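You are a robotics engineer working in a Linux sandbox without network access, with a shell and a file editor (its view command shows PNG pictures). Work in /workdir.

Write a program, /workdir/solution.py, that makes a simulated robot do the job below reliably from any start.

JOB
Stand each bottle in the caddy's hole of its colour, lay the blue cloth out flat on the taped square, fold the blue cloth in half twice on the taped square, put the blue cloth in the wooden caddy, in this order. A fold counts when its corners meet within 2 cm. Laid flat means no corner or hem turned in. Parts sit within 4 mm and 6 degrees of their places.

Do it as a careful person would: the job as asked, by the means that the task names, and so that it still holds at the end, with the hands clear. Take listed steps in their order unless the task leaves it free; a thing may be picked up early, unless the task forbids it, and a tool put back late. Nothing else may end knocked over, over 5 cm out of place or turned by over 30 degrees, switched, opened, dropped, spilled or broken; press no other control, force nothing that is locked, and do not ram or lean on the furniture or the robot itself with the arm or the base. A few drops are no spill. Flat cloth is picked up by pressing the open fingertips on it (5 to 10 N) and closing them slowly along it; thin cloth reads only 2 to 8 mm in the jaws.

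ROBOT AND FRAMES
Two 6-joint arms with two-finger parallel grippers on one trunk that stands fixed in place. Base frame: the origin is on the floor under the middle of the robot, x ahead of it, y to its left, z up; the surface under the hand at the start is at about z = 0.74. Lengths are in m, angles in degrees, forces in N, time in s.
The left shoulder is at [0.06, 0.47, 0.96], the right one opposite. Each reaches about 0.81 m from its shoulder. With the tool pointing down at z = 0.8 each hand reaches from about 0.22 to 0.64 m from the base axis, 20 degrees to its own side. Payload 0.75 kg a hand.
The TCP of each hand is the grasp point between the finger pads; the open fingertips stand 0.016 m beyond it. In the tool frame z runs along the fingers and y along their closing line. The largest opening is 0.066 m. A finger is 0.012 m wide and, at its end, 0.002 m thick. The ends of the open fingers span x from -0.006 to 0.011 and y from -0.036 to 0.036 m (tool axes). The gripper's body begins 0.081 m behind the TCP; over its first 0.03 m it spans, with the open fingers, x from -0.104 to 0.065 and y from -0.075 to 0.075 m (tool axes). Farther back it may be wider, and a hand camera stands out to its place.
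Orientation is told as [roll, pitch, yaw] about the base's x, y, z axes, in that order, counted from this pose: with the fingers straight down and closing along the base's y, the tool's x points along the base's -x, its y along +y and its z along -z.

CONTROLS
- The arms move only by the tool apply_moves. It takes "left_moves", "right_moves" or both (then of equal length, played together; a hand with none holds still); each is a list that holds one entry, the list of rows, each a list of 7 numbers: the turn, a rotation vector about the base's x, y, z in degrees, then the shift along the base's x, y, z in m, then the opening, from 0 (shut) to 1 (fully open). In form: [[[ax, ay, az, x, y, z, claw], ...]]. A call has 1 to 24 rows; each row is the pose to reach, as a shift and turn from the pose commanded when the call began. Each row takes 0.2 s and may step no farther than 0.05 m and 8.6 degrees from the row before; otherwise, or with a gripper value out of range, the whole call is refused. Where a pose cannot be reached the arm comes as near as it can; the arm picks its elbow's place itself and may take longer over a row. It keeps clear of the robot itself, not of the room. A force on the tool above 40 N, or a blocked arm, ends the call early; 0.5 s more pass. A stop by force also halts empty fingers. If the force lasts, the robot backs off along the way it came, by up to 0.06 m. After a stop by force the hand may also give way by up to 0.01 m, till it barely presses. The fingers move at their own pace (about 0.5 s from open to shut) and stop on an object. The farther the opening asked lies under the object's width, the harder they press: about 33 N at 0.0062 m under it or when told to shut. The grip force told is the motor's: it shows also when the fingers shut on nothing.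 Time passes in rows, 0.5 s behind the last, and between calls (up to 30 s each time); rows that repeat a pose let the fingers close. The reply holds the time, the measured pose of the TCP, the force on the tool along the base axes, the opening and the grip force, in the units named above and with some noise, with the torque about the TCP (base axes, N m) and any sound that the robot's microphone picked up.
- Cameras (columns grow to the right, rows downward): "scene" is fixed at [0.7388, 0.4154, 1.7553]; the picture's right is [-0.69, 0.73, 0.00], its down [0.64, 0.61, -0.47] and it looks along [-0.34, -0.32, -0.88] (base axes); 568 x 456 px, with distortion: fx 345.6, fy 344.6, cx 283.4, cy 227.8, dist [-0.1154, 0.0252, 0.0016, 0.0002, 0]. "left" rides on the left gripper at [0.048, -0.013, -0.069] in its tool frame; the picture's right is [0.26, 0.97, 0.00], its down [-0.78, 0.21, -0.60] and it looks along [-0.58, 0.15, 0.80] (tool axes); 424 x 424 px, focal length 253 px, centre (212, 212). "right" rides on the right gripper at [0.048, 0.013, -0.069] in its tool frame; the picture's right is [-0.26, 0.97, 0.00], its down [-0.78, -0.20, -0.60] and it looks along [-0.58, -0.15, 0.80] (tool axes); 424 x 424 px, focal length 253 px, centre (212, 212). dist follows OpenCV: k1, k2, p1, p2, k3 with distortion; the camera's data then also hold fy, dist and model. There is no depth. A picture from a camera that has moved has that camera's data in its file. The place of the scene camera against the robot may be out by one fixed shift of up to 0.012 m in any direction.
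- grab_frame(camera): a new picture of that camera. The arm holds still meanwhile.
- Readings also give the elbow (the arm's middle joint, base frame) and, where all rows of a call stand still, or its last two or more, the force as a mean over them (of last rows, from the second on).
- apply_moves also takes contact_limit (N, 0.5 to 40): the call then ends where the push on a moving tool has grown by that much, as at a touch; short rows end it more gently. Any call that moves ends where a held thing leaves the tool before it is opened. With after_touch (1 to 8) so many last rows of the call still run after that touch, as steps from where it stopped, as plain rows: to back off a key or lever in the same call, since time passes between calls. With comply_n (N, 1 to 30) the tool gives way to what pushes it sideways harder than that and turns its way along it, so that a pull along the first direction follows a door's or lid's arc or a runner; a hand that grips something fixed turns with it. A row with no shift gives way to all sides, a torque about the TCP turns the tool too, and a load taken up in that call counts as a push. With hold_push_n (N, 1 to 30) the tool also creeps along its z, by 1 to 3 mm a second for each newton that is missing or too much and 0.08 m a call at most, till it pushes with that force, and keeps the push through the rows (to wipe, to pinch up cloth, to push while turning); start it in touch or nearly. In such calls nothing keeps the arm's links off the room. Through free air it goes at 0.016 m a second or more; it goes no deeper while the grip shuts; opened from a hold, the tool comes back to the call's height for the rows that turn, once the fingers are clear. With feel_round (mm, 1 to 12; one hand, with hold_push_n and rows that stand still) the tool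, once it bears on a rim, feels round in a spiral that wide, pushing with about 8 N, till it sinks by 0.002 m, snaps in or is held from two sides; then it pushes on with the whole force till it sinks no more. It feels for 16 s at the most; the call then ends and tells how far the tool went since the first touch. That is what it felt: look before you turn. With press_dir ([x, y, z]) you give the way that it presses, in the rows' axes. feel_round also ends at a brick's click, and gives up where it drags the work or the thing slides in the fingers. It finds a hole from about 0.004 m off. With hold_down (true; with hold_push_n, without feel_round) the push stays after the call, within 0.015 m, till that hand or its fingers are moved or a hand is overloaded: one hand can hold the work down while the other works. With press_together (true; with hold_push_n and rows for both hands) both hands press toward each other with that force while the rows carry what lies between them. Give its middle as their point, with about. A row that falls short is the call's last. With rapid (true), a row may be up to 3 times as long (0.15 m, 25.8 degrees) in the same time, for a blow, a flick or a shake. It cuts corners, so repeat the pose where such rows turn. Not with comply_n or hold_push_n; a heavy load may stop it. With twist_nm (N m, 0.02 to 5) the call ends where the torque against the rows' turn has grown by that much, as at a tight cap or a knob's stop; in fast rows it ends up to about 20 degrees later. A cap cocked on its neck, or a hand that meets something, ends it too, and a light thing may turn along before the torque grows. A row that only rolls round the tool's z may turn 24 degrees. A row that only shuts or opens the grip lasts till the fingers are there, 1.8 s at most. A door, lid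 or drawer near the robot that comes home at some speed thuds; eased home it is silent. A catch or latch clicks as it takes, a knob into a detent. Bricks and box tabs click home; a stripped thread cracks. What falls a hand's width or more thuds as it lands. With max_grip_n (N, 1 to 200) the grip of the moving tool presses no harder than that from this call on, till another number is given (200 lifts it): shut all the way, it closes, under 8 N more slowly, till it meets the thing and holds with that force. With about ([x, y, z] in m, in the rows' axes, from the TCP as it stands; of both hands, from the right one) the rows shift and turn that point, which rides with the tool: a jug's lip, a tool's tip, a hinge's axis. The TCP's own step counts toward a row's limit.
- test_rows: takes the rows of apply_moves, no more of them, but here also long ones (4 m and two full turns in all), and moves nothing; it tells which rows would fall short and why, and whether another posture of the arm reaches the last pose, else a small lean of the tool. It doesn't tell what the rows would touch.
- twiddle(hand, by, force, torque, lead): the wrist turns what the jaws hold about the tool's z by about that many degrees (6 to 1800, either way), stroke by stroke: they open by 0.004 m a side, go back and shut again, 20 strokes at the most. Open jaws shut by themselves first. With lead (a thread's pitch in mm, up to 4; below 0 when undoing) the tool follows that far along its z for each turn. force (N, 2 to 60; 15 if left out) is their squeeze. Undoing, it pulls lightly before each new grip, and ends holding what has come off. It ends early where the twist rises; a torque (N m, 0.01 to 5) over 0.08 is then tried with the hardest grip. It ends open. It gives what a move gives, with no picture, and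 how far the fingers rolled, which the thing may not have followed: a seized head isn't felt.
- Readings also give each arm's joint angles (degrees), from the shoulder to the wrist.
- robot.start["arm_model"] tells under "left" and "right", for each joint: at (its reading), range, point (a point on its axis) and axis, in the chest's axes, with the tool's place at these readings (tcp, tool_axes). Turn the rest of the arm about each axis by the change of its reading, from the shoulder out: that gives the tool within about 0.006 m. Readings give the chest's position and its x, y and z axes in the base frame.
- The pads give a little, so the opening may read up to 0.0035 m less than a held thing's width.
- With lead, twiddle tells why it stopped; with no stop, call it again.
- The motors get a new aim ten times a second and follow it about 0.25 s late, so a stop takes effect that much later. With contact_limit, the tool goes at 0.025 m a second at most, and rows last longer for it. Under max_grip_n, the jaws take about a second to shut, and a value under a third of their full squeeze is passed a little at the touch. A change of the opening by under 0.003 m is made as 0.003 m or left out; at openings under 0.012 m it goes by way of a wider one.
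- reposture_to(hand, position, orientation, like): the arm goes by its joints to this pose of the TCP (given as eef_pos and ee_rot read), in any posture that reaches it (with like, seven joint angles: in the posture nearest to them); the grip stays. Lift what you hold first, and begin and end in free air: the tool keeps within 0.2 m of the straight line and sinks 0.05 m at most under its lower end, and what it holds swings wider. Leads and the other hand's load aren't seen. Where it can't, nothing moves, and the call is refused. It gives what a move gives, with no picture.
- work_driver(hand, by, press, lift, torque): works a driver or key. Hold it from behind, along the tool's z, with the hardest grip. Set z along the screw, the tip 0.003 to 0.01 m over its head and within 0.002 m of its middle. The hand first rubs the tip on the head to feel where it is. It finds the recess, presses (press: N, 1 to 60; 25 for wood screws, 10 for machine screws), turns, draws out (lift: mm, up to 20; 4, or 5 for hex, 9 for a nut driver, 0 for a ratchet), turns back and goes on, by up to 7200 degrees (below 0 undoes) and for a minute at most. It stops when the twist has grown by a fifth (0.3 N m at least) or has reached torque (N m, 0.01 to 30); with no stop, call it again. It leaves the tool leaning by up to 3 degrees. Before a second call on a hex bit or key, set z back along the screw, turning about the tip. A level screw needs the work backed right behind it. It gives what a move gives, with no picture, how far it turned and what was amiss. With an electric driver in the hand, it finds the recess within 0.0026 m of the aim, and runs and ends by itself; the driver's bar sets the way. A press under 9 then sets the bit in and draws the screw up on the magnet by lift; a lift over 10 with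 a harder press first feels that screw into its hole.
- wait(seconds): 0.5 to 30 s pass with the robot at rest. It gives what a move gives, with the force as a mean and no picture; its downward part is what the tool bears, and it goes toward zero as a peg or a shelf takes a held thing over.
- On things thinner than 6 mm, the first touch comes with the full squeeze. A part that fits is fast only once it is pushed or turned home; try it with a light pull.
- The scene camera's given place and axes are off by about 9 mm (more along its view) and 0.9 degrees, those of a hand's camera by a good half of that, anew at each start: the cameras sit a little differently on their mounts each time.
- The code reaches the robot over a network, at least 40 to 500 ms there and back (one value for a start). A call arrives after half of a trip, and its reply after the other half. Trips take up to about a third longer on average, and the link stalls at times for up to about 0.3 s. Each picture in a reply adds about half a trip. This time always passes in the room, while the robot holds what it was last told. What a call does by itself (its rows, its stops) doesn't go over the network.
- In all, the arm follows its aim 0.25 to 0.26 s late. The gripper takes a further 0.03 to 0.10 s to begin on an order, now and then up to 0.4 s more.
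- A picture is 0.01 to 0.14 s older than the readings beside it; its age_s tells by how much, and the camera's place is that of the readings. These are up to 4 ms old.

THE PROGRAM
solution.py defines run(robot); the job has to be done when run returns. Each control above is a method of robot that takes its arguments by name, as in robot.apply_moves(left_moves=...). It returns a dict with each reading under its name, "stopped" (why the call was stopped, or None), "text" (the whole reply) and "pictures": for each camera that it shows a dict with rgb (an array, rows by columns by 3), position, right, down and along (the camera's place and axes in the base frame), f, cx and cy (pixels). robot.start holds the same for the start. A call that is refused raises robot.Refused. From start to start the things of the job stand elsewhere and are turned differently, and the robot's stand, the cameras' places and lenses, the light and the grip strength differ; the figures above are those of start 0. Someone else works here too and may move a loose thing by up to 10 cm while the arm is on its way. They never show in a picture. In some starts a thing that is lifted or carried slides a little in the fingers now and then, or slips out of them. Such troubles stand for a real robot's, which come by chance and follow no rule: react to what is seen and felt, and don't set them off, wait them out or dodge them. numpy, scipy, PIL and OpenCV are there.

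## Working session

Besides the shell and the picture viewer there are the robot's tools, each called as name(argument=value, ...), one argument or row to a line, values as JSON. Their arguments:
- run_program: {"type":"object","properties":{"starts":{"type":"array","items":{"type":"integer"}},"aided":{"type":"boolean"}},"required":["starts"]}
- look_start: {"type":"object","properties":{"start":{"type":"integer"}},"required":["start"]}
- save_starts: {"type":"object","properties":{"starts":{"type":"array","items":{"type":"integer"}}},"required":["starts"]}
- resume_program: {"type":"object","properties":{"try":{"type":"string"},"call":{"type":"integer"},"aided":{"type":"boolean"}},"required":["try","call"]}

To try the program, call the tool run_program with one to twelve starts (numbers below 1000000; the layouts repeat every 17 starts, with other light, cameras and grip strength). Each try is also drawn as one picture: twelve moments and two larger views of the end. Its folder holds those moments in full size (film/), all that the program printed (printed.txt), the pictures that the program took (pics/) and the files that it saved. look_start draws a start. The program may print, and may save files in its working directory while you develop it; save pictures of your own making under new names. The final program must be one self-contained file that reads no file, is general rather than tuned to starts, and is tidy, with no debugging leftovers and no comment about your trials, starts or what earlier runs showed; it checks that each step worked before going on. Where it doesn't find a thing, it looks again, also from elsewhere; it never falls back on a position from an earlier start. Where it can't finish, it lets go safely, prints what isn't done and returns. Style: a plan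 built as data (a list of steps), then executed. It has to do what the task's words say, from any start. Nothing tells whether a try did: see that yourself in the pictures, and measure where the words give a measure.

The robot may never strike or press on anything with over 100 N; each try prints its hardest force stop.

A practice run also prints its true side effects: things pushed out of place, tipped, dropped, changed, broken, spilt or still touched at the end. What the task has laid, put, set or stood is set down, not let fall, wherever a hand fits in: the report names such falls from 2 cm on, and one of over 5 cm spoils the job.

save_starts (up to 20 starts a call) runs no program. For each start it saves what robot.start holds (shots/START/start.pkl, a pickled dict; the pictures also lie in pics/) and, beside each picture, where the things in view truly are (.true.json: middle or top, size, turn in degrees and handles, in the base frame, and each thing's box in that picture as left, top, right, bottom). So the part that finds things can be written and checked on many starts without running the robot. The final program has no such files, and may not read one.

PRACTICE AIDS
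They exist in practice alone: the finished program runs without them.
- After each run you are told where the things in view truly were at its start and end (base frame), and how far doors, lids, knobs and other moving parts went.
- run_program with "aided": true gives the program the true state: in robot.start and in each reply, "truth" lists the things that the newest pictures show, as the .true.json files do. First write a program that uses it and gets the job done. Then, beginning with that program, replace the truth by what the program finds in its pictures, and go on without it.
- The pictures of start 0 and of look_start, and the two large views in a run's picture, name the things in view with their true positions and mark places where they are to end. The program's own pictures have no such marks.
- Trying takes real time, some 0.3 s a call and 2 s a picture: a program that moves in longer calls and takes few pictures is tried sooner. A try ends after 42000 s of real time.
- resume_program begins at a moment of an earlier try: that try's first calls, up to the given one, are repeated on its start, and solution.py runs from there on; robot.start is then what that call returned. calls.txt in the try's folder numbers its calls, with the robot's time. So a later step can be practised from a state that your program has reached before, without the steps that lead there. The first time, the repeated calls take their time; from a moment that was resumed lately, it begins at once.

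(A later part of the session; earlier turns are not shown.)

run_program(
  starts=[114,115,116,117,118,119,120,121,122,123,124,130],
  aided=true,
)

```text
start 114: the program ran to its end; ended at 1326 s after 649 calls; force stops 0; side effects: none; picture: runs/055_start114/film.png
truly, at the start (base frame, m): white squeeze bottle middle [0.323, -0.564, 0.794], turned -179.0 degrees; violet squeeze bottle middle [0.273, -0.246, 0.794], turned -94.0 degrees; teal squeeze bottle middle [0.274, -0.399, 0.794], turned -169.0 degrees; black squeeze bottle middle [0.286, -0.313, 0.794], turned 179.0 degrees; blue cloth middle [0.593, 0.301, 0.752], its own corners [[0.635, 0.321, 0.741], [0.625, 0.212, 0.741], [0.561, 0.204, 0.746], [0.503, 0.41, 0.741]], 47% lying open; taped square top [0.432, 0.0, 0.74], turned -90.0 degrees; wooden caddy top [0.475, -0.35, 0.745], turned -90.0 degrees; wooden caddy middle [0.447, -0.35, 0.756], turned -90.0 degrees; yellow t-shirt middle [0.367, 0.338, 0.762], its own corners (two of the hem, then the upper outer ends) [[0.344, 0.389, 0.743], [0.373, 0.334, 0.742], [0.305, 0.306, 0.741], [0.482, 0.382, 0.741]], the middle of its top edge [0.402, 0.293, 0.742], 22% lying open
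truly, at the end (base frame, m): white squeeze bottle middle [0.364, -0.267, 0.799], turned -107.0 degrees; violet squeeze bottle middle [0.364, -0.323, 0.799], turned -65.0 degrees; teal squeeze bottle middle [0.364, -0.377, 0.799], turned -140.0 degrees; black squeeze bottle middle [0.364, -0.434, 0.799], turned -177.0 degrees; blue cloth middle [0.429, -0.016, 0.742], its own corners [[0.558, -0.152, 0.743], [0.543, 0.117, 0.741], [0.301, 0.119, 0.75], [0.311, -0.155, 0.748]], 99% lying open; taped square top [0.432, 0.0, 0.74], turned -90.0 degrees; wooden caddy top [0.475, -0.35, 0.745], turned -90.0 degrees; canvas post middle [0.342, 0.506, 0.766], turned 180.0 degrees; yellow t-shirt middle [0.367, 0.338, 0.762], its own corners (two of the hem, then the upper outer ends) [[0.344, 0.389, 0.743], [0.373, 0.334, 0.742], [0.305, 0.306, 0.741], [0.482, 0.382, 0.741]], the middle of its top edge [0.402, 0.293, 0.742], 22% lying open; canvas post middle [0.392, 0.506, 0.766], turned 180.0 degrees; steel ball middle [0.342, 0.554, 0.76], turned 180.0 degrees; wooden caddy middle [0.447, -0.35, 0.756], turned -90.0 degrees; canvas post middle [0.442, 0.506, 0.766], turned 180.0 degrees; steel ball middle [0.392, 0.554, 0.76], turned 180.0 degrees; steel ball middle [0.442, 0.554, 0.76], turned 180.0 degrees; canvas post middle [0.492, 0.506, 0.766], turned 180.0 degrees
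lay the cloth flat on the square: the trailing cloth shows no tip to take
lay the cloth flat on the square: the fingers have not caught the cloth
lay the cloth flat on the square: the fingers have not caught the cloth

start 115: the program ran to its end; ended at 998 s after 608 calls; force stops 0; side effects: none; picture: runs/055_start115/film.png
truly, at the start (base frame, m): white squeeze bottle middle [0.359, -0.512, 0.794], turned 157.0 degrees; violet squeeze bottle middle [0.267, -0.386, 0.794], turned 134.0 degrees; teal squeeze bottle middle [0.286, -0.487, 0.794], turned -68.0 degrees; black squeeze bottle middle [0.267, -0.251, 0.794], turned 152.0 degrees; blue cloth middle [0.598, 0.334, 0.755], its own corners [[0.63, 0.341, 0.741], [0.674, 0.286, 0.743], [0.562, 0.406, 0.765], [0.497, 0.418, 0.741]], 32% lying open; taped square top [0.432, 0.0, 0.74], turned -90.0 degrees; wooden caddy top [0.475, -0.35, 0.745], turned -90.0 degrees; wooden caddy middle [0.447, -0.35, 0.756], turned -90.0 degrees; yellow t-shirt middle [0.367, 0.338, 0.762], its own corners (two of the hem, then the upper outer ends) [[0.344, 0.389, 0.743], [0.373, 0.334, 0.742], [0.305, 0.306, 0.741], [0.482, 0.382, 0.741]], the middle of its top edge [0.402, 0.293, 0.742], 22% lying open
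truly, at the end (base frame, m): white squeeze bottle middle [0.365, -0.266, 0.799], turned -147.0 degrees; violet squeeze bottle middle [0.364, -0.323, 0.799], turned 157.0 degrees; teal squeeze bottle middle [0.366, -0.379, 0.799], turned -16.0 degrees; black squeeze bottle middle [0.364, -0.434, 0.799], turned 150.0 degrees; blue cloth middle [0.49, -0.342, 0.75], its own corners [[0.526, -0.26, 0.751], [0.52, -0.26, 0.752], [0.522, -0.262, 0.756], [0.533, -0.267, 0.746]], 27% lying open; taped square top [0.432, 0.0, 0.74], turned -90.0 degrees; wooden caddy top [0.475, -0.35, 0.745], turned -90.0 degrees; canvas post middle [0.342, 0.506, 0.766], turned 180.0 degrees; yellow t-shirt middle [0.367, 0.338, 0.762], its own corners (two of the hem, then the upper outer ends) [[0.344, 0.389, 0.743], [0.373, 0.334, 0.742], [0.305, 0.306, 0.741], [0.482, 0.382, 0.741]], the middle of its top edge [0.402, 0.293, 0.742], 22% lying open; canvas post middle [0.392, 0.506, 0.766], turned 180.0 degrees; steel ball middle [0.342, 0.554, 0.76], turned 180.0 degrees; canvas post middle [0.442, 0.506, 0.766], turned 180.0 degrees; steel ball middle [0.392, 0.554, 0.76], turned 180.0 degrees; wooden caddy middle [0.447, -0.35, 0.756], turned -90.0 degrees; steel ball middle [0.442, 0.554, 0.76], turned 180.0 degrees; canvas post middle [0.492, 0.506, 0.766], turned 180.0 degrees
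stand each bottle in its hole: the white bottle may have been moved
lay the cloth flat on the square: the fingers have not caught the cloth
lay the cloth flat on the square: the fingers have not caught the cloth

start 116: the program ran to its end; ended at 1224 s after 672 calls; force stops 0; side effects: none; picture: runs/055_start116/film.png
truly, at the start (base frame, m): white squeeze bottle middle [0.286, -0.322, 0.794], turned 165.0 degrees; violet squeeze bottle middle [0.288, -0.26, 0.794], turned -25.0 degrees; teal squeeze bottle middle [0.261, -0.401, 0.794], turned -76.0 degrees; black squeeze bottle middle [0.409, -0.543, 0.794], turned -70.0 degrees; blue cloth middle [0.635, 0.33, 0.752], its own corners [[0.654, 0.331, 0.741], [0.69, 0.265, 0.741], [0.663, 0.388, 0.743], [0.557, 0.447, 0.741]], 32% lying open; taped square top [0.432, 0.0, 0.74], turned -90.0 degrees; wooden caddy top [0.475, -0.35, 0.745], turned -90.0 degrees; wooden caddy middle [0.447, -0.35, 0.756], turned -90.0 degrees; yellow t-shirt middle [0.367, 0.338, 0.762], its own corners (two of the hem, then the upper outer ends) [[0.344, 0.389, 0.743], [0.373, 0.334, 0.742], [0.305, 0.306, 0.741], [0.482, 0.382, 0.741]], the middle of its top edge [0.402, 0.293, 0.742], 22% lying open
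truly, at the end (base frame, m): white squeeze bottle middle [0.364, -0.267, 0.799], turned 135.0 degrees; violet squeeze bottle middle [0.365, -0.323, 0.799], turned -22.0 degrees; teal squeeze bottle middle [0.366, -0.377, 0.799], turned -49.0 degrees; black squeeze bottle middle [0.366, -0.433, 0.799], turned -11.0 degrees; blue cloth middle [0.393, 0.009, 0.745], its own corners [[0.36, 0.083, 0.741], [0.351, 0.078, 0.746], [0.332, 0.075, 0.741], [0.344, 0.078, 0.744]], 27% lying open; taped square top [0.432, 0.0, 0.74], turned -90.0 degrees; wooden caddy top [0.475, -0.35, 0.745], turned -90.0 degrees; canvas post middle [0.342, 0.506, 0.766], turned 180.0 degrees; yellow t-shirt middle [0.367, 0.338, 0.762], its own corners (two of the hem, then the upper outer ends) [[0.344, 0.389, 0.743], [0.373, 0.334, 0.742], [0.305, 0.306, 0.741], [0.482, 0.382, 0.741]], the middle of its top edge [0.402, 0.293, 0.742], 22% lying open; canvas post middle [0.392, 0.506, 0.766], turned 180.0 degrees; wooden caddy middle [0.447, -0.35, 0.756], turned -90.0 degrees; steel ball middle [0.342, 0.554, 0.76], turned 180.0 degrees; canvas post middle [0.442, 0.506, 0.766], turned 180.0 degrees; steel ball middle [0.392, 0.554, 0.76], turned -180.0 degrees; steel ball middle [0.442, 0.554, 0.76], turned -180.0 degrees; canvas post middle [0.492, 0.506, 0.766], turned 180.0 degrees
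lay the cloth flat on the square: the fingers have not caught the cloth
lay the cloth flat on the square: the fingers have not caught the cloth
lay the cloth flat on the square: the trailing cloth shows no tip to take

start 117: the program ran to its end; ended at 1277 s after 733 calls; force stops 0; side effects: none; picture: runs/055_start117/film.png
truly, at the start (base frame, m): white squeeze bottle middle [0.272, -0.4, 0.794], turned -113.0 degrees; violet squeeze bottle middle [0.293, -0.238, 0.794], turned -23.0 degrees; teal squeeze bottle middle [0.356, -0.541, 0.794], turned 86.0 degrees; black squeeze bottle middle [0.291, -0.304, 0.794], turned 178.0 degrees; blue cloth middle [0.6, 0.326, 0.761], its own corners [[0.62, 0.335, 0.741], [0.66, 0.24, 0.766], [0.644, 0.329, 0.785], [0.509, 0.393, 0.741]], 25% lying open; taped square top [0.432, 0.0, 0.74], turned -90.0 degrees; wooden caddy top [0.475, -0.35, 0.745], turned -90.0 degrees; wooden caddy middle [0.447, -0.35, 0.756], turned -90.0 degrees; yellow t-shirt middle [0.367, 0.338, 0.762], its own corners (two of the hem, then the upper outer ends) [[0.344, 0.389, 0.743], [0.373, 0.334, 0.742], [0.305, 0.306, 0.741], [0.482, 0.382, 0.741]], the middle of its top edge [0.402, 0.293, 0.742], 22% lying open
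truly, at the end (base frame, m): white squeeze bottle middle [0.366, -0.267, 0.799], turned -57.0 degrees; violet squeeze bottle middle [0.365, -0.322, 0.799], turned 98.0 degrees; teal squeeze bottle middle [0.366, -0.379, 0.799], turned 146.0 degrees; black squeeze bottle middle [0.365, -0.433, 0.799], turned -171.0 degrees; blue cloth middle [0.486, -0.342, 0.75], its own corners [[0.514, -0.26, 0.747], [0.515, -0.255, 0.748], [0.519, -0.266, 0.751], [0.513, -0.264, 0.746]], 27% lying open; taped square top [0.432, 0.0, 0.74], turned -90.0 degrees; wooden caddy top [0.475, -0.35, 0.745], turned -90.0 degrees; canvas post middle [0.342, 0.506, 0.766], turned 180.0 degrees; yellow t-shirt middle [0.367, 0.338, 0.762], its own corners (two of the hem, then the upper outer ends) [[0.344, 0.389, 0.743], [0.373, 0.334, 0.742], [0.305, 0.306, 0.741], [0.482, 0.382, 0.741]], the middle of its top edge [0.402, 0.293, 0.742], 22% lying open; canvas post middle [0.392, 0.506, 0.766], turned 180.0 degrees; steel ball middle [0.342, 0.554, 0.76], turned 180.0 degrees; canvas post middle [0.442, 0.506, 0.766], turned 180.0 degrees; steel ball middle [0.392, 0.554, 0.76], turned 180.0 degrees; wooden caddy middle [0.447, -0.35, 0.756], turned -90.0 degrees; steel ball middle [0.442, 0.554, 0.76], turned 180.0 degrees; canvas post middle [0.492, 0.506, 0.766], turned 180.0 degrees
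stand each bottle in its hole: the white bottle may have been moved
lay the cloth flat on the square: the fingers have not caught the cloth
lay the cloth flat on the square: the fingers have not caught the cloth
lay the cloth flat on the square: a pose is out of reach

start 118: the program ran to its end; ended at 1145 s after 673 calls; force stops 0; side effects: none; picture: runs/055_start118/film.png
truly, at the start (base frame, m): white squeeze bottle middle [0.263, -0.338, 0.794], turned 164.0 degrees; violet squeeze bottle middle [0.272, -0.231, 0.794], turned 156.0 degrees; teal squeeze bottle middle [0.461, -0.555, 0.794], turned -145.0 degrees; black squeeze bottle middle [0.326, -0.573, 0.794], turned -173.0 degrees; blue cloth middle [0.585, 0.318, 0.761], its own corners [[0.619, 0.326, 0.741], [0.665, 0.276, 0.747], [0.589, 0.283, 0.793], [0.481, 0.377, 0.741]], 28% lying open; taped square top [0.432, 0.0, 0.74], turned -90.0 degrees; wooden caddy top [0.475, -0.35, 0.745], turned -90.0 degrees; wooden caddy middle [0.447, -0.35, 0.756], turned -90.0 degrees; yellow t-shirt middle [0.367, 0.338, 0.762], its own corners (two of the hem, then the upper outer ends) [[0.344, 0.389, 0.743], [0.373, 0.334, 0.742], [0.305, 0.306, 0.741], [0.482, 0.382, 0.742]], the middle of its top edge [0.402, 0.293, 0.742], 22% lying open; folded yellow t-shirt middle [0.755, -0.113, 0.771], turned -89.0 degrees; folded yellow t-shirt middle [0.753, -0.11, 0.75], turned -91.0 degrees
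truly, at the end (base frame, m): white squeeze bottle middle [0.364, -0.266, 0.799], turned -175.0 degrees; violet squeeze bottle middle [0.365, -0.322, 0.799], turned 153.0 degrees; teal squeeze bottle middle [0.366, -0.378, 0.799], turned -86.0 degrees; black squeeze bottle middle [0.364, -0.433, 0.799], turned -105.0 degrees; blue cloth middle [0.426, 0.007, 0.742], its own corners [[0.282, 0.124, 0.752], [0.538, 0.136, 0.742], [0.568, -0.107, 0.746], [0.298, -0.124, 0.741]], 97% lying open; taped square top [0.432, 0.0, 0.74], turned -90.0 degrees; wooden caddy top [0.476, -0.35, 0.745], turned -90.0 degrees; canvas post middle [0.342, 0.506, 0.766], turned 180.0 degrees; yellow t-shirt middle [0.367, 0.338, 0.762], its own corners (two of the hem, then the upper outer ends) [[0.344, 0.389, 0.743], [0.373, 0.334, 0.742], [0.305, 0.306, 0.741], [0.482, 0.382, 0.742]], the middle of its top edge [0.402, 0.293, 0.742], 22% lying open; canvas post middle [0.392, 0.506, 0.766], turned 180.0 degrees; steel ball middle [0.342, 0.554, 0.76], turned 180.0 degrees; canvas post middle [0.442, 0.506, 0.766], turned 180.0 degrees; wooden caddy middle [0.447, -0.35, 0.756], turned -90.0 degrees; steel ball middle [0.392, 0.554, 0.76], turned -180.0 degrees; steel ball middle [0.442, 0.554, 0.76], turned -180.0 degrees; canvas post middle [0.492, 0.506, 0.766], turned 180.0 degrees
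stand each bottle in its hole: the white bottle may have been moved
lay the cloth flat on the square: the fingers have not caught the cloth
lay the cloth flat on the square: the trailing cloth shows no tip to take

start 119: the program ran to its end; ended at 1269 s after 708 calls; force stops 0; side effects: none; picture: runs/055_start119/film.png
truly, at the start (base frame, m): white squeeze bottle middle [0.373, -0.534, 0.794], turned 179.0 degrees; violet squeeze bottle middle [0.285, -0.23, 0.794], turned 158.0 degrees; teal squeeze bottle middle [0.278, -0.46, 0.794], turned 123.0 degrees; black squeeze bottle middle [0.276, -0.34, 0.794], turned 120.0 degrees; blue cloth middle [0.598, 0.306, 0.754], its own corners [[0.627, 0.316, 0.741], [0.674, 0.26, 0.743], [0.549, 0.376, 0.774], [0.543, 0.421, 0.741]], 31% lying open; taped square top [0.432, 0.0, 0.74], turned -90.0 degrees; wooden caddy top [0.475, -0.35, 0.745], turned -90.0 degrees; wooden caddy middle [0.447, -0.35, 0.756], turned -90.0 degrees; yellow t-shirt middle [0.367, 0.338, 0.762], its own corners (two of the hem, then the upper outer ends) [[0.344, 0.389, 0.743], [0.373, 0.334, 0.742], [0.305, 0.306, 0.741], [0.482, 0.382, 0.741]], the middle of its top edge [0.402, 0.293, 0.742], 22% lying open
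truly, at the end (base frame, m): white squeeze bottle middle [0.365, -0.266, 0.799], turned -115.0 degrees; violet squeeze bottle middle [0.365, -0.322, 0.799], turned 157.0 degrees; teal squeeze bottle middle [0.366, -0.378, 0.799], turned 167.0 degrees; black squeeze bottle middle [0.364, -0.434, 0.799], turned 135.0 degrees; blue cloth middle [0.505, -0.001, 0.748], its own corners [[0.438, -0.128, 0.743], [0.527, 0.074, 0.741], [0.543, 0.097, 0.741], [0.436, -0.11, 0.754]], 39% lying open; taped square top [0.432, 0.0, 0.74], turned -90.0 degrees; wooden caddy top [0.475, -0.35, 0.745], turned -90.0 degrees; canvas post middle [0.342, 0.506, 0.766], turned 180.0 degrees; yellow t-shirt middle [0.367, 0.338, 0.762], its own corners (two of the hem, then the upper outer ends) [[0.344, 0.389, 0.743], [0.373, 0.334, 0.742], [0.305, 0.306, 0.741], [0.482, 0.382, 0.741]], the middle of its top edge [0.402, 0.293, 0.742], 22% lying open; canvas post middle [0.392, 0.506, 0.766], turned 180.0 degrees; steel ball middle [0.342, 0.554, 0.76], turned 180.0 degrees; canvas post middle [0.442, 0.506, 0.766], turned 180.0 degrees; wooden caddy middle [0.447, -0.35, 0.756], turned -90.0 degrees; steel ball middle [0.392, 0.554, 0.76], turned 180.0 degrees; steel ball middle [0.442, 0.554, 0.76], turned 180.0 degrees; canvas post middle [0.492, 0.506, 0.766], turned 180.0 degrees
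stand each bottle in its hole: the white bottle may have been moved
lay the cloth flat on the square: the trailing cloth shows no tip to take
lay the cloth flat on the square: the fingers have not caught the cloth
lay the cloth flat on the square: the cloth's edge is not where it was
lay the cloth flat on the square: the cloth's edge is not where it was

start 120: the program ran to its end; ended at 1257 s after 632 calls; force stops 0; side effects: none; picture: runs/055_start120/film.png
truly, at the start (base frame, m): white squeeze bottle middle [0.284, -0.398, 0.794], turned 175.0 degrees; violet squeeze bottle middle [0.278, -0.226, 0.794], turned -119.0 degrees; teal squeeze bottle middle [0.374, -0.544, 0.794], turned -143.0 degrees; black squeeze bottle middle [0.291, -0.319, 0.794], turned 98.0 degrees; blue cloth middle [0.594, 0.363, 0.754], its own corners [[0.625, 0.37, 0.741], [0.676, 0.319, 0.746], [0.557, 0.425, 0.743], [0.476, 0.422, 0.747]], 30% lying open; taped square top [0.432, 0.0, 0.74], turned -90.0 degrees; wooden caddy top [0.475, -0.35, 0.745], turned -90.0 degrees; wooden caddy middle [0.447, -0.35, 0.756], turned -90.0 degrees; yellow t-shirt middle [0.367, 0.338, 0.762], its own corners (two of the hem, then the upper outer ends) [[0.344, 0.389, 0.743], [0.373, 0.334, 0.742], [0.305, 0.306, 0.741], [0.482, 0.382, 0.741]], the middle of its top edge [0.402, 0.293, 0.742], 22% lying open
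truly, at the end (base frame, m): white squeeze bottle middle [0.364, -0.267, 0.799], turned -149.0 degrees; violet squeeze bottle middle [0.365, -0.323, 0.799], turned -122.0 degrees; teal squeeze bottle middle [0.365, -0.378, 0.799], turned -82.0 degrees; black squeeze bottle middle [0.365, -0.434, 0.799], turned 132.0 degrees; blue cloth middle [0.391, 0.009, 0.744], its own corners [[0.334, 0.075, 0.747], [0.345, 0.077, 0.757], [0.344, 0.078, 0.741], [0.334, 0.073, 0.742]], 27% lying open; taped square top [0.432, 0.0, 0.74], turned -90.0 degrees; wooden caddy top [0.475, -0.35, 0.745], turned -90.0 degrees; canvas post middle [0.342, 0.506, 0.766], turned 180.0 degrees; yellow t-shirt middle [0.367, 0.338, 0.762], its own corners (two of the hem, then the upper outer ends) [[0.344, 0.389, 0.743], [0.373, 0.334, 0.742], [0.305, 0.306, 0.741], [0.482, 0.382, 0.742]], the middle of its top edge [0.402, 0.293, 0.742], 22% lying open; canvas post middle [0.392, 0.506, 0.766], turned 180.0 degrees; wooden caddy middle [0.447, -0.35, 0.756], turned -90.0 degrees; steel ball middle [0.342, 0.554, 0.76], turned 180.0 degrees; canvas post middle [0.442, 0.506, 0.766], turned 180.0 degrees; steel ball middle [0.392, 0.554, 0.76], turned 180.0 degrees; steel ball middle [0.442, 0.554, 0.76], turned 180.0 degrees; canvas post middle [0.492, 0.506, 0.766], turned 180.0 degrees
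stand each bottle in its hole: the white bottle may have been moved
lay the cloth flat on the square: the fingers have not caught the cloth

start 121: the program ran to its end; ended at 1072 s after 556 calls; force stops 0; side effects: none; picture: runs/055_start121/film.png
truly, at the start (base frame, m): white squeeze bottle middle [0.273, -0.344, 0.794], turned -15.0 degrees; violet squeeze bottle middle [0.272, -0.252, 0.794], turned -152.0 degrees; teal squeeze bottle middle [0.26, -0.41, 0.794], turned 95.0 degrees; black squeeze bottle middle [0.329, -0.507, 0.794], turned 132.0 degrees; blue cloth middle [0.6, 0.335, 0.754], its own corners [[0.644, 0.372, 0.741], [0.694, 0.321, 0.748], [0.484, 0.256, 0.741], [0.487, 0.41, 0.743]], 42% lying open; taped square top [0.432, 0.0, 0.74], turned -90.0 degrees; wooden caddy top [0.475, -0.35, 0.745], turned -90.0 degrees; wooden caddy middle [0.447, -0.35, 0.756], turned -90.0 degrees; yellow t-shirt middle [0.367, 0.338, 0.762], its own corners (two of the hem, then the upper outer ends) [[0.344, 0.389, 0.743], [0.373, 0.334, 0.742], [0.305, 0.306, 0.741], [0.482, 0.382, 0.741]], the middle of its top edge [0.402, 0.293, 0.742], 22% lying open
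truly, at the end (base frame, m): white squeeze bottle middle [0.364, -0.267, 0.799], turned 48.0 degrees; violet squeeze bottle middle [0.364, -0.321, 0.799], turned -152.0 degrees; teal squeeze bottle middle [0.365, -0.378, 0.799], turned 129.0 degrees; black squeeze bottle middle [0.364, -0.434, 0.799], turned -174.0 degrees; blue cloth middle [0.462, -0.335, 0.75], its own corners [[0.472, -0.25, 0.761], [0.475, -0.248, 0.746], [0.471, -0.246, 0.747], [0.466, -0.251, 0.752]], 27% lying open; taped square top [0.432, 0.0, 0.74], turned -90.0 degrees; wooden caddy top [0.475, -0.35, 0.745], turned -90.0 degrees; canvas post middle [0.342, 0.506, 0.766], turned 180.0 degrees; yellow t-shirt middle [0.367, 0.338, 0.762], its own corners (two of the hem, then the upper outer ends) [[0.344, 0.389, 0.743], [0.373, 0.334, 0.742], [0.305, 0.306, 0.741], [0.482, 0.382, 0.741]], the middle of its top edge [0.402, 0.293, 0.742], 22% lying open; canvas post middle [0.392, 0.506, 0.766], turned 180.0 degrees; steel ball middle [0.342, 0.554, 0.76], turned 180.0 degrees; canvas post middle [0.442, 0.506, 0.766], turned 180.0 degrees; steel ball middle [0.392, 0.554, 0.76], turned 180.0 degrees; wooden caddy middle [0.447, -0.35, 0.756], turned -90.0 degrees; steel ball middle [0.442, 0.554, 0.76], turned 180.0 degrees; canvas post middle [0.492, 0.506, 0.766], turned 180.0 degrees
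stand each bottle in its hole: the black bottle may have been moved
lay the cloth flat on the square: the cloth is not in the fingers

start 122: the program ran to its end; ended at 1132 s after 614 calls; force stops 0; side effects: none; picture: runs/055_start122/film.png
truly, at the start (base frame, m): white squeeze bottle middle [0.279, -0.382, 0.794], turned 180.0 degrees; violet squeeze bottle middle [0.289, -0.243, 0.794], turned 179.0 degrees; teal squeeze bottle middle [0.269, -0.492, 0.794], turned 163.0 degrees; black squeeze bottle middle [0.28, -0.326, 0.794], turned 83.0 degrees; blue cloth middle [0.623, 0.333, 0.756], its own corners [[0.648, 0.353, 0.741], [0.702, 0.299, 0.742], [0.635, 0.267, 0.743], [0.523, 0.42, 0.741]], 35% lying open; taped square top [0.432, 0.0, 0.74], turned -90.0 degrees; wooden caddy top [0.475, -0.35, 0.745], turned -90.0 degrees; wooden caddy middle [0.447, -0.35, 0.756], turned -90.0 degrees; yellow t-shirt middle [0.367, 0.338, 0.762], its own corners (two of the hem, then the upper outer ends) [[0.344, 0.389, 0.743], [0.373, 0.334, 0.742], [0.305, 0.306, 0.741], [0.482, 0.382, 0.741]], the middle of its top edge [0.402, 0.293, 0.742], 22% lying open
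truly, at the end (base frame, m): white squeeze bottle middle [0.365, -0.266, 0.799], turned -139.0 degrees; violet squeeze bottle middle [0.364, -0.323, 0.799], turned -135.0 degrees; teal squeeze bottle middle [0.364, -0.378, 0.799], turned -143.0 degrees; black squeeze bottle middle [0.365, -0.434, 0.799], turned 96.0 degrees; blue cloth middle [0.469, -0.07, 0.747], its own corners [[0.532, -0.142, 0.741], [0.422, 0.019, 0.743], [0.422, 0.092, 0.742], [0.427, -0.134, 0.741]], 41% lying open; taped square top [0.432, 0.0, 0.74], turned -90.0 degrees; wooden caddy top [0.475, -0.35, 0.745], turned -90.0 degrees; canvas post middle [0.342, 0.506, 0.766], turned 180.0 degrees; yellow t-shirt middle [0.367, 0.338, 0.762], its own corners (two of the hem, then the upper outer ends) [[0.344, 0.389, 0.743], [0.373, 0.334, 0.742], [0.305, 0.306, 0.741], [0.482, 0.382, 0.741]], the middle of its top edge [0.402, 0.293, 0.742], 22% lying open; canvas post middle [0.392, 0.506, 0.766], turned 180.0 degrees; steel ball middle [0.342, 0.554, 0.76], turned 180.0 degrees; canvas post middle [0.442, 0.506, 0.766], turned 180.0 degrees; wooden caddy middle [0.447, -0.35, 0.756], turned -90.0 degrees; steel ball middle [0.392, 0.554, 0.76], turned 180.0 degrees; steel ball middle [0.442, 0.554, 0.76], turned 180.0 degrees; canvas post middle [0.492, 0.506, 0.766], turned 180.0 degrees
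stand each bottle in its hole: the white bottle may have been moved
stand each bottle in its hole: the bottle has slid down in the fingers
lay the cloth flat on the square: the fingers have not caught the cloth

start 123: the program ran to its end; ended at 1153 s after 683 calls; force stops 0; side effects: none; picture: runs/055_start123/film.png
truly, at the start (base frame, m): white squeeze bottle middle [0.262, -0.423, 0.794], turned -178.0 degrees; violet squeeze bottle middle [0.267, -0.244, 0.794], turned -176.0 degrees; teal squeeze bottle middle [0.321, -0.581, 0.794], turned -15.0 degrees; black squeeze bottle middle [0.277, -0.345, 0.794], turned -172.0 degrees; blue cloth middle [0.567, 0.361, 0.757], its own corners [[0.593, 0.371, 0.741], [0.634, 0.263, 0.763], [0.587, 0.404, 0.767], [0.513, 0.47, 0.742]], 31% lying open; taped square top [0.432, 0.0, 0.74], turned -90.0 degrees; wooden caddy top [0.475, -0.35, 0.745], turned -90.0 degrees; wooden caddy middle [0.447, -0.35, 0.756], turned -90.0 degrees; yellow t-shirt middle [0.367, 0.338, 0.762], its own corners (two of the hem, then the upper outer ends) [[0.344, 0.389, 0.743], [0.373, 0.334, 0.742], [0.305, 0.306, 0.741], [0.482, 0.382, 0.741]], the middle of its top edge [0.402, 0.293, 0.742], 22% lying open
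truly, at the end (base frame, m): white squeeze bottle middle [0.365, -0.266, 0.799], turned -135.0 degrees; violet squeeze bottle middle [0.364, -0.322, 0.799], turned -167.0 degrees; teal squeeze bottle middle [0.365, -0.379, 0.799], turned 55.0 degrees; black squeeze bottle middle [0.366, -0.434, 0.799], turned -155.0 degrees; blue cloth middle [0.491, 0.066, 0.751], its own corners [[0.341, -0.003, 0.745], [0.575, -0.039, 0.741], [0.509, 0.058, 0.741], [0.472, 0.143, 0.741]], 56% lying open; taped square top [0.432, 0.0, 0.74], turned -90.0 degrees; wooden caddy top [0.475, -0.35, 0.745], turned -90.0 degrees; canvas post middle [0.342, 0.506, 0.766], turned 180.0 degrees; yellow t-shirt middle [0.367, 0.338, 0.762], its own corners (two of the hem, then the upper outer ends) [[0.344, 0.389, 0.743], [0.373, 0.334, 0.742], [0.305, 0.306, 0.741], [0.482, 0.382, 0.741]], the middle of its top edge [0.402, 0.293, 0.742], 22% lying open; canvas post middle [0.392, 0.506, 0.766], turned 180.0 degrees; steel ball middle [0.342, 0.554, 0.76], turned 180.0 degrees; canvas post middle [0.442, 0.506, 0.766], turned 180.0 degrees; wooden caddy middle [0.447, -0.35, 0.756], turned -90.0 degrees; steel ball middle [0.392, 0.554, 0.76], turned 180.0 degrees; steel ball middle [0.442, 0.554, 0.76], turned 180.0 degrees; canvas post middle [0.492, 0.506, 0.766], turned 180.0 degrees
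stand each bottle in its hole: the white bottle may have been moved
lay the cloth flat on the square: the fingers have not caught the cloth
lay the cloth flat on the square: the fingers have not caught the cloth
lay the cloth flat on the square: the fingers have not caught the cloth
lay the cloth flat on the square: the fingers have not caught the cloth
lay the cloth flat on the square: the fingers have not caught the cloth
lay the cloth flat on the square: the fingers have not caught the cloth
lay the cloth flat on the square: the fingers have not caught the cloth

start 124: the program ran to its end; ended at 1181 s after 698 calls; force stops 0; side effects: none; picture: runs/055_start124/film.png
truly, at the start (base frame, m): white squeeze bottle middle [0.276, -0.516, 0.794], turned -152.0 degrees; violet squeeze bottle middle [0.338, -0.51, 0.794], turned -76.0 degrees; teal squeeze bottle middle [0.28, -0.378, 0.794], turned -115.0 degrees; black squeeze bottle middle [0.271, -0.316, 0.794], turned 177.0 degrees; blue cloth middle [0.596, 0.331, 0.756], its own corners [[0.639, 0.333, 0.741], [0.644, 0.198, 0.741], [0.507, 0.393, 0.776], [0.528, 0.427, 0.741]], 39% lying open; taped square top [0.432, 0.0, 0.74], turned -90.0 degrees; wooden caddy top [0.475, -0.35, 0.745], turned -90.0 degrees; wooden caddy middle [0.447, -0.35, 0.756], turned -90.0 degrees; yellow t-shirt middle [0.367, 0.338, 0.762], its own corners (two of the hem, then the upper outer ends) [[0.344, 0.389, 0.743], [0.373, 0.334, 0.742], [0.305, 0.306, 0.741], [0.482, 0.382, 0.741]], the middle of its top edge [0.402, 0.293, 0.742], 22% lying open
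truly, at the end (base frame, m): white squeeze bottle middle [0.366, -0.267, 0.799], turned -86.0 degrees; violet squeeze bottle middle [0.364, -0.323, 0.799], turned -22.0 degrees; teal squeeze bottle middle [0.366, -0.379, 0.799], turned -91.0 degrees; black squeeze bottle middle [0.366, -0.435, 0.799], turned -173.0 degrees; blue cloth middle [0.482, -0.055, 0.752], its own corners [[0.489, 0.003, 0.746], [0.549, 0.01, 0.741], [0.51, 0.013, 0.741], [0.466, -0.03, 0.75]], 25% lying open; taped square top [0.432, 0.0, 0.74], turned -90.0 degrees; wooden caddy top [0.475, -0.35, 0.745], turned -90.0 degrees; canvas post middle [0.342, 0.506, 0.766], turned 180.0 degrees; yellow t-shirt middle [0.367, 0.338, 0.762], its own corners (two of the hem, then the upper outer ends) [[0.344, 0.389, 0.743], [0.373, 0.334, 0.742], [0.305, 0.306, 0.741], [0.482, 0.382, 0.741]], the middle of its top edge [0.402, 0.293, 0.742], 22% lying open; canvas post middle [0.392, 0.506, 0.766], turned 180.0 degrees; steel ball middle [0.342, 0.554, 0.76], turned 180.0 degrees; canvas post middle [0.442, 0.506, 0.766], turned 180.0 degrees; wooden caddy middle [0.447, -0.35, 0.756], turned -90.0 degrees; steel ball middle [0.392, 0.554, 0.76], turned 180.0 degrees; steel ball middle [0.442, 0.554, 0.76], turned 180.0 degrees; canvas post middle [0.492, 0.506, 0.766], turned 180.0 degrees
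stand each bottle in its hole: the violet bottle may have been moved
lay the cloth flat on the square: the trailing cloth shows no tip to take
lay the cloth flat on the square: the fingers have not caught the cloth

start 130: the program ran to its end; ended at 1188 s after 713 calls; force stops 0; side effects: none; picture: runs/055_start130/film.png
truly, at the start (base frame, m): white squeeze bottle middle [0.369, -0.534, 0.794], turned -125.0 degrees; violet squeeze bottle middle [0.317, -0.239, 0.794], turned 8.0 degrees; teal squeeze bottle middle [0.319, -0.426, 0.794], turned -178.0 degrees; black squeeze bottle middle [0.318, -0.329, 0.794], turned -60.0 degrees; blue cloth middle [0.66, 0.342, 0.756], its own corners [[0.687, 0.364, 0.741], [0.733, 0.297, 0.755], [0.724, 0.338, 0.794], [0.547, 0.42, 0.741]], 32% lying open; taped square top [0.482, 0.0, 0.74], turned -90.0 degrees; wooden caddy top [0.525, -0.35, 0.745], turned -90.0 degrees; wooden caddy middle [0.497, -0.35, 0.756], turned -90.0 degrees; yellow t-shirt middle [0.417, 0.338, 0.762], its own corners (two of the hem, then the upper outer ends) [[0.394, 0.389, 0.743], [0.423, 0.334, 0.742], [0.355, 0.305, 0.741], [0.532, 0.382, 0.741]], the middle of its top edge [0.452, 0.293, 0.742], 22% lying open
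truly, at the end (base frame, m): white squeeze bottle middle [0.414, -0.267, 0.799], turned -64.0 degrees; violet squeeze bottle middle [0.414, -0.322, 0.799], turned 18.0 degrees; teal squeeze bottle middle [0.414, -0.379, 0.799], turned -133.0 degrees; black squeeze bottle middle [0.414, -0.433, 0.799], turned -43.0 degrees; blue cloth middle [0.474, 0.004, 0.742], its own corners [[0.599, 0.133, 0.756], [0.588, -0.128, 0.743], [0.343, -0.127, 0.747], [0.362, 0.145, 0.741]], 95% lying open; taped square top [0.482, 0.0, 0.74], turned -90.0 degrees; wooden caddy top [0.525, -0.35, 0.745], turned -90.0 degrees; canvas post middle [0.392, 0.506, 0.766], turned 180.0 degrees; yellow t-shirt middle [0.417, 0.338, 0.762], its own corners (two of the hem, then the upper outer ends) [[0.394, 0.389, 0.743], [0.423, 0.334, 0.742], [0.355, 0.305, 0.741], [0.532, 0.382, 0.741]], the middle of its top edge [0.452, 0.293, 0.742], 22% lying open; canvas post middle [0.442, 0.506, 0.766], turned 180.0 degrees; steel ball middle [0.392, 0.554, 0.76], turned 180.0 degrees; canvas post middle [0.492, 0.506, 0.766], turned 180.0 degrees; wooden caddy middle [0.497, -0.35, 0.756], turned -90.0 degrees; steel ball middle [0.442, 0.554, 0.76], turned 180.0 degrees; steel ball middle [0.492, 0.554, 0.76], turned 180.0 degrees; canvas post middle [0.542, 0.506, 0.766], turned 180.0 degrees
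lay the cloth flat on the square: the fingers have not caught the cloth
```

```bash
cd /workdir/dev; cp -r /workdir/dev /workdir/dev_run55 2>/dev/null; python3 t86.py 55 | cut -c1-260
```

```text
114 B@189 23 fe 24 O t 72 S 97 u 97 u 97 S 97 u 97 FLAT@500 F1[250] (9) F2[272] ((16)) STOW END15 |
      6 fe 13 O ! 30 O t 43 O t 45 S 97 FLAT@965 F1[474] (7) S ! 46 S ! 47 S 97 S 85 O t t t 97
115 ! B@162 7 fe 24 O ! 25 O t 69 S 98 FLAT@328 F1[211] (2) F2[229] ((12)) STOW END13 6 fe 27 O t 49 S 37 O t 97 FLAT@654 F1[403] (14) S ! 48 S 82 S 96 u 96 S 96 FLAT@839 F1[521] (9) F2[542] ((13)) END13 25 STOW END16 |
     
116 B@173 1 fe 24 O t 84 S 96 FLAT@338 F1[198] (10) F2[216] ((25)) O t 60 S 95 FLAT@554 F1[309] (8) S ! 48 S 43 S 86 S 97 u 96 FLAT@767 F1[435] (23) F2[456] ((30)) O ! 25 O ! 29 O t 41 O t 65 S 97 FLAT@1127 F1[621] (7) F2[641] ((29))
117 ! B@188 9 fe 20 O t 66 S 98 FLAT@346 F1[205] (10) F2[227] ((9)) STOW END9 |
      5 fe 33 O t 49 S ! 49 S ! 49 S 73 S 93 S 97 u 96 FLAT@797 F1[465] (17) F2[487] ((33)) O t 58 S 97 u 96 u 96 S ! 96 S 97 u 97 FLAT@1134 F1[653] (30) F2[674] ((19)) STOW END12 |
     
118 ! B@166 8 fe 24 O ! 27 O t 48 O t 70 O t 46 S 49 O t 59 S 97 u 97 u 97 S 96 u 96 FLAT@689 F1[411] (21) F2[429] ((15)) STOW END16 5 fe 32 O ! 32 O t 41 O t t t 46 S 96 u 96
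119 ! B@171 14 fe 29 O t 97 FLAT@286 F1[172] (13) S 97 FLAT@362 F1[219] (10) F2[239] ((12)) END12 25 STOW END13 |
      5 fe 21 O ! 23 O t 62 S 97 FLAT@708 F1[414] (9) F2[436] ((106)) O t t 97 u 97 u 97 S 97 u 98 u 97 FLAT@1067 F1[599] (22) S ! 47 S 57 S ! 57 S ! 57 O t 39
120 ! B@219 1 fe 19 O t 52 S ! 51 S 94 S 94 FLAT@473 F1[249] (15) F2[270] ((117)) O t t 57 S 96 u 96 u 97 FLAT@806 F1[407] (15) F2[429] ((31)) O t 61 S 76 S 90 S 97 FLAT@1150 F1[581] (12) F2[601] ((19))
121 ! B@184 13 fe 27 O t ! 34 O t t 98 u 97 u 96 S 96 u 97 FLAT@544 F1[287] (11) F2[306] ((15)) STOW END16 |
      6 fe 15 O t 59 S 97 u 97 u 96 FLAT@907 F1[473] (10) F2[495] ((15)) STOW END15 |
     
122 ! ! B@207 9 fe 34 O t 53 S 91 S 87 S 86 S 79 O t 45 O t 22 O t 34 O t 66 O t 69 fe 17 O t 63 O t t t t ! 38
123 ! B@176 5 fe 36 O t 62 O t 44 S ! 44 S 97 FLAT@427 F1[260] (4) S ! 48 S ! 48 S 96 u 98 FLAT@589 F1[355] (4) S ! 48 S ! 49 S 49 O t t 61 S 97 u 96 FLAT@883 F1[527] (9) S ! 47 S ! 47 S 57 O t 26 O t 51
124 ! B@166 15 fe 17 O ! 31 O t 53 S 96 O t 49 S 82 S 96 FLAT@509 F1[313] (15) S ! 45 S 83 S 98 FLAT@657 F1[404] (11) F2[422] ((22)) O t 69 S 82 S 97 FLAT@893 F1[535] (19) S 98 FLAT@974 F1[584] (4) F2[606] ((17)) END17 25 STOW END21 6 fe 21
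130 B@154 6 fe 19 O t 61 S 96 S ! 94 S 98 u 98 FLAT@407 F1[256] (7) F2[278] ((18)) STOW END12 6 fe 21 O t 61 S 97 FLAT@681 F1[418] (8) F2[438] ((17)) STOW END12 |
      5 fe 31 O t 49 O t 60 O t 48 O t 54 S 95
```

```bash
cd /workdir/dev; python3 t100.py 55 | cut -c1-240; echo; python3 t113.py 55 | cut -c1-220; echo; python3 t108.py 55 | cut -c1-200
```

```text
114 272 half[7, 9] l-8 w52  e-0.001 | sp 3.5 F8.8 arch 4.1 hang 20 => 16 0.25 [[143,131],-6,[3,10,8,4]]
115 229 half[1, 2] l-8 w52  e-0.002 | sp 3.2 F11.1 arch 4.0 hang 16 => 12 0.25 [[145,129],-6,[5,9,8,7]]
115 542 half[5, 9] l-8 w52  e-0.002 | sp 3.2 F9.3 arch 4.3 hang 23 => 13 0.25 [[140,131],-13,[5,10,5,7]]
116 216 half[7, 10] l-8 w52  e-0.001 | sp 3.1 F13.1 arch 4.3 hang 32 => 25 0.26 [[137,144],-8,[9,11,9,10]]
116 456 half[5, 23] l-8 w52  e-0. | sp 3.4 F11.2 arch 5.9 hang 38 => 30 0.26 [[135,145],-8,[12,14,5,7]]
116 641 half[5, 7] l-8 w52  e-0.001 | sp 3.4 F11.0 arch 4.0 hang 31 => 29 0.25 [[149,130],-14,[18,7,8,15]]
117 227 half[4, 10] l-8 w52  e-0.002 | sp 3.3 F11.2 arch 4.4 hang 29 => 9 0.25 [[142,128],-9,[4,7,5,4]]
117 487 half[4, 17] l-8 w52  e-0. | sp 4.0 F10.2 arch 4.0 hang 37 => 33 0.26 [[144,138],-5,[7,10,14,9]]
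117 674 half[14, 30] l-8 w52  e-0. | sp 3.7 F9.3 arch 4.4 hang 41 => 19 0.26 [[146,129],-3,[8,9,7,4]]
118 429 half[3, 21] l-8 w52  e-0.004 | sp 3.2 F10.7 arch 4.1 hang 21 => 15 0.25 [[132,140],-12,[5,8,7,7]]
119 239 half[2, 10] l-8 w52  e-0.003 | sp 4.0 F11.3 arch 4.0 hang 28 => 12 0.25 [[140,130],-15,[3,6,6,6]]
119 436 half[2, 9] l-8 w52  e-0.003 | sp 3.3 F11.0 arch 11.4 hang 130 => 106 0.28 [[173,145],1,[26,22,11,44]]
120 270 half[15, 15] l-8 w52  e-0.002 | sp 3.1 F10.0 arch 8.6 hang 139 => 117 0.3 [[181,161],-6,[36,39,6,45]]
120 429 half[4, 15] l-8 w52  e-0.001 | sp 3.1 F11.9 arch 3.9 hang 41 => 31 0.26 [[142,140],-7,[7,11,12,9]]
120 601 half[7, 12] l-8 w52  e-0.002 | sp 3.1 F12.7 arch 4.2 hang 23 => 19 0.26 [[137,139],-4,[6,9,9,8]]
121 306 half[4, 11] l-8 w52  e-0.001 | sp 3.5 F8.2 arch 4.2 hang 24 => 15 0.25 [[144,129],-8,[7,9,6,6]]
121 495 half[3, 10] l-8 w52  e-0.001 | sp 3.5 F13.3 arch 4.2 hang 46 => 15 0.25 [[144,130],-3,[4,10,8,8]]
124 422 half[7, 11] l-8 w52  e-0.001 | sp 3.1 F13.7 arch 4.3 hang 29 => 22 0.26 [[136,142],-8,[9,11,8,3]]
124 606 half[2, 4] l-8 w52  e-0.001 | sp 3.1 F10.2 arch 4.3 hang 25 => 17 0.25 [[141,130],-16,[5,7,6,6]]
130 278 half[6, 7] l0 w52  e-0.002 | sp 3.0 F10.9 arch 4.0 hang 34 => 18 0.25 [[134,138],0,[3,8,9,5]]
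130 438 half[6, 8] l0 w52  e-0.001 | sp 3.0 F14.2 arch 4.6 hang 39 => 17 0.26 [[133,142],-1,[4,10,9,5]]

9 9 55 117 227 z 8 8 half [-1,2] [9] 0.965 | q [5,-1] [4,7,6,4] 0.965 area 102.8 -8
12 11 55 119 239 z 8 7 half [0,2] [8] 0.964 | q [3,1] [3,6,6,7] 0.966 area 102.7 -15
12 12 55 115 229 z 4 4 half [1,2] [10] 0.962 | q [7,2] [5,8,7,7] 0.953 area 103.7 -6
13 12 55 115 542 z 10 10 half [3,1] [9] 0.959 | q [3,3] [5,10,5,7] 0.958 area 104.5 -13
15 10 55 121 495 z 14 14 half [1,2] [8] 0.965 | q [6,4] [4,9,8,8] 0.946 area 105.6 -4
15 12 55 121 306 z 12 10 half [1,-1] [9] 0.967 | q [5,1] [7,9,6,6] 0.946 area 103.1 -8
15 15 55 118 429 z 4 8 half [3,0] [9] 0.957 | q [4,3] [6,8,7,8] 0.957 area 104.4 -11
16 15 55 114 272 z 12 10 half [0,1] [8] 0.971 | q [5,3] [3,10,8,4] 0.953 area 105.2 -6
17 14 55 130 438 z 11 7 half [1,2] [5] 0.968 | q [6,4] [4,10,10,6] 0.953 area 104.9 -1
17 17 55 124 606 z 5 6 half [0,1] [8] 0.971 | q [3,2] [5,7,6,6] 0.957 area 101.5 -16
18 18 55 130 278 z 9 9 half [0,0] [6] 0.973 | q [5,1] [3,8,9,6] 0.962 area 103.4 0
19 12 55 120 601 z 17 14 half [1,2] [9] 0.969 | q [10,1] [6,9,8,8] 0.949 area 106.2 -4
19 19 55 117 674 z 3 3 half [1,-2] [9] 0.963 | q [6,2] [8,9,7,4] 0.956 area 105.5 -3
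22 19 55 124 422 z 12 8 half [0,1] [6] 0.976 | q [8,4] [9,11,8,3] 0.941 area 106.5 -9
25 23 55 116 216 z 13 9 half [1,1] [11] 0.965 | q [10,6] [10,11,9,10] 0.918 area 107.7 -8
29 29 55 116 641 z 6 17 half [-1,3] [9] 0.97 | q [11,1] [18,7,8,15] 0.92 area 104.5 -14
30 22 55 116 456 z 22 14 half [1,0] [8] 0.969 | q [6,7] [12,14,5,7] 0.93 area 106.7 -8
31 31 55 120 429 z 11 10 half [0,3] [9] 0.966 | q [5,11] [6,11,12,10] 0.919 area 107.3 -7
33 33 55 117 487 z 3 12 half [0,1] [10] 0.972 | q [6,11] [6,10,14,9] 0.92 area 108.3 -5

2 55 115 211 [[0,-1,2,1],[1,1,2,1]] [1,2] [10,9,5,6] -22 99.7 -1
4 55 123 260 [[2,-1,6,3],[0,0,3,1]] [-1,2] [10,16,3,7] -22 98.5 -1
4 55 123 355 [[-1,3,5,3],[0,-1,3,1]] [-1,2] [9,16,12,7] -20 96.7 -6
4 55 124 584 [[1,1,3,1],[-1,3,7,5]] [0,1] [8,3,4,7] -21 100.4 -2
7 55 114 474 [[6,0,3,1],[-3,1,5,1]] [-2,3] [13,9,3,6] -20 97.7 0
7 55 116 621 [[1,7,3,1],[3,2,4,1]] [-1,3] [9,7,4,5] -22 100.8 1
7 55 130 256 [[0,-3,6,1],[-2,-4,6,1]] [0,0] [3,4,4,6] -24 100.4 3
8 55 116 309 [[0,4,8,1],[-3,5,14,9]] [0,-1] [8,3,18,11] -22 98.7 2
8 55 130 418 [[-1,-2,7,1],[0,-3,8,1]] [1,2] [5,3,4,3] -23 100.6 1
9 55 114 250 [[0,-1,8,1],[0,9,7,5]] [0,1] [6,6,2,8] -21 101.1 -2
9 55 115 521 [[-3,-4,2,1],[-4,-7,5,1]] [3,1] [8,9,5,9] -21 102.2 4
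9 55 119 414 [[1,2,6,5],[5,3,9,3]] [0,1] [7,7,3,8] -23 100.6 3
9 55 123 527 [[0,-2,10,1],[-1,-2,2,1]] [1,3] [14,19,3,7] -23 98.3 8
10 55 116 198 [[4,-2,10,1],[0,-3,7,1]] [1,1] [11,5,4,3] -22 101.9 -3
10 55 117 205 [[0,0,5,1],[6,6,6,1]] [-1,2] [9,7,7,6] -23 99.5 7
10 55 119 219 [[1,0,3,1],[-9,-4,4,1]] [0,2] [8,7,5,6] -20 100.1 8
10 55 121 473 [[-1,-7,9,1],[0,3,8,7]] [1,2] [8,8,3,7] -22 101.8 2
11 55 121 287 [[6,6,8,1],[-1,-4,1,1]] [1,-1] [9,7,4,9] -22 101.2 -5
11 55 124 404 [[1,6,10,1],[-6,3,4,1]] [0,1] [6,5,4,4] -23 101.1 -8
12 55 120 581 [[1,4,12,1],[-2,1,10,3]] [1,2] [9,4,4,8] -22 101.7 -5
13 55 119 172 [[-1,3,2,1],[12,4,2,1]] [-2,0] [8,7,13,12] -23 96.4 0
14 55 115 403 [[2,-2,15,1],[-10,-6,9,7]] [-1,5] [11,5,10,19] -21 98.6 4
15 55 120 249 [[7,-13,2,2],[9,11,2,1]] [2,3] [10,8,10,10] -22 104.2 -9
15 55 120 407 [[0,0,5,1],[0,-4,15,1]] [0,3] [9,8,4,6] -23 100.9 0
15 55 124 313 [[5,9,11,1],[12,-3,2,1]] [-6,3] [7,17,9,8] -21 96.5 -4
17 55 117 465 [[-2,4,2,1],[10,-6,19,6]] [0,1] [10,9,3,6] -23 100.5 5
19 55 124 535 [[16,-9,6,1],[0,-5,7,1]] [-1,4] [12,10,3,4] -22 100.5 6
21 55 118 411 [[1,-3,2,1],[6,-9,19,1]] [3,0] [9,5,4,7] -22 101.2 4
22 55 119 599 [[2,6,10,5],[20,9,12,8]] [0,2] [8,4,6,13] -22 99.4 5
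23 55 116 435 [[11,10,18,1],[1,5,6,4]] [1,0] [8,3,3,7] -22 101.7 5
30 55 117 653 [[2,14,3,1],[27,2,13,2]] [1,-2] [9,8,9,8] -22 100.0 1
```

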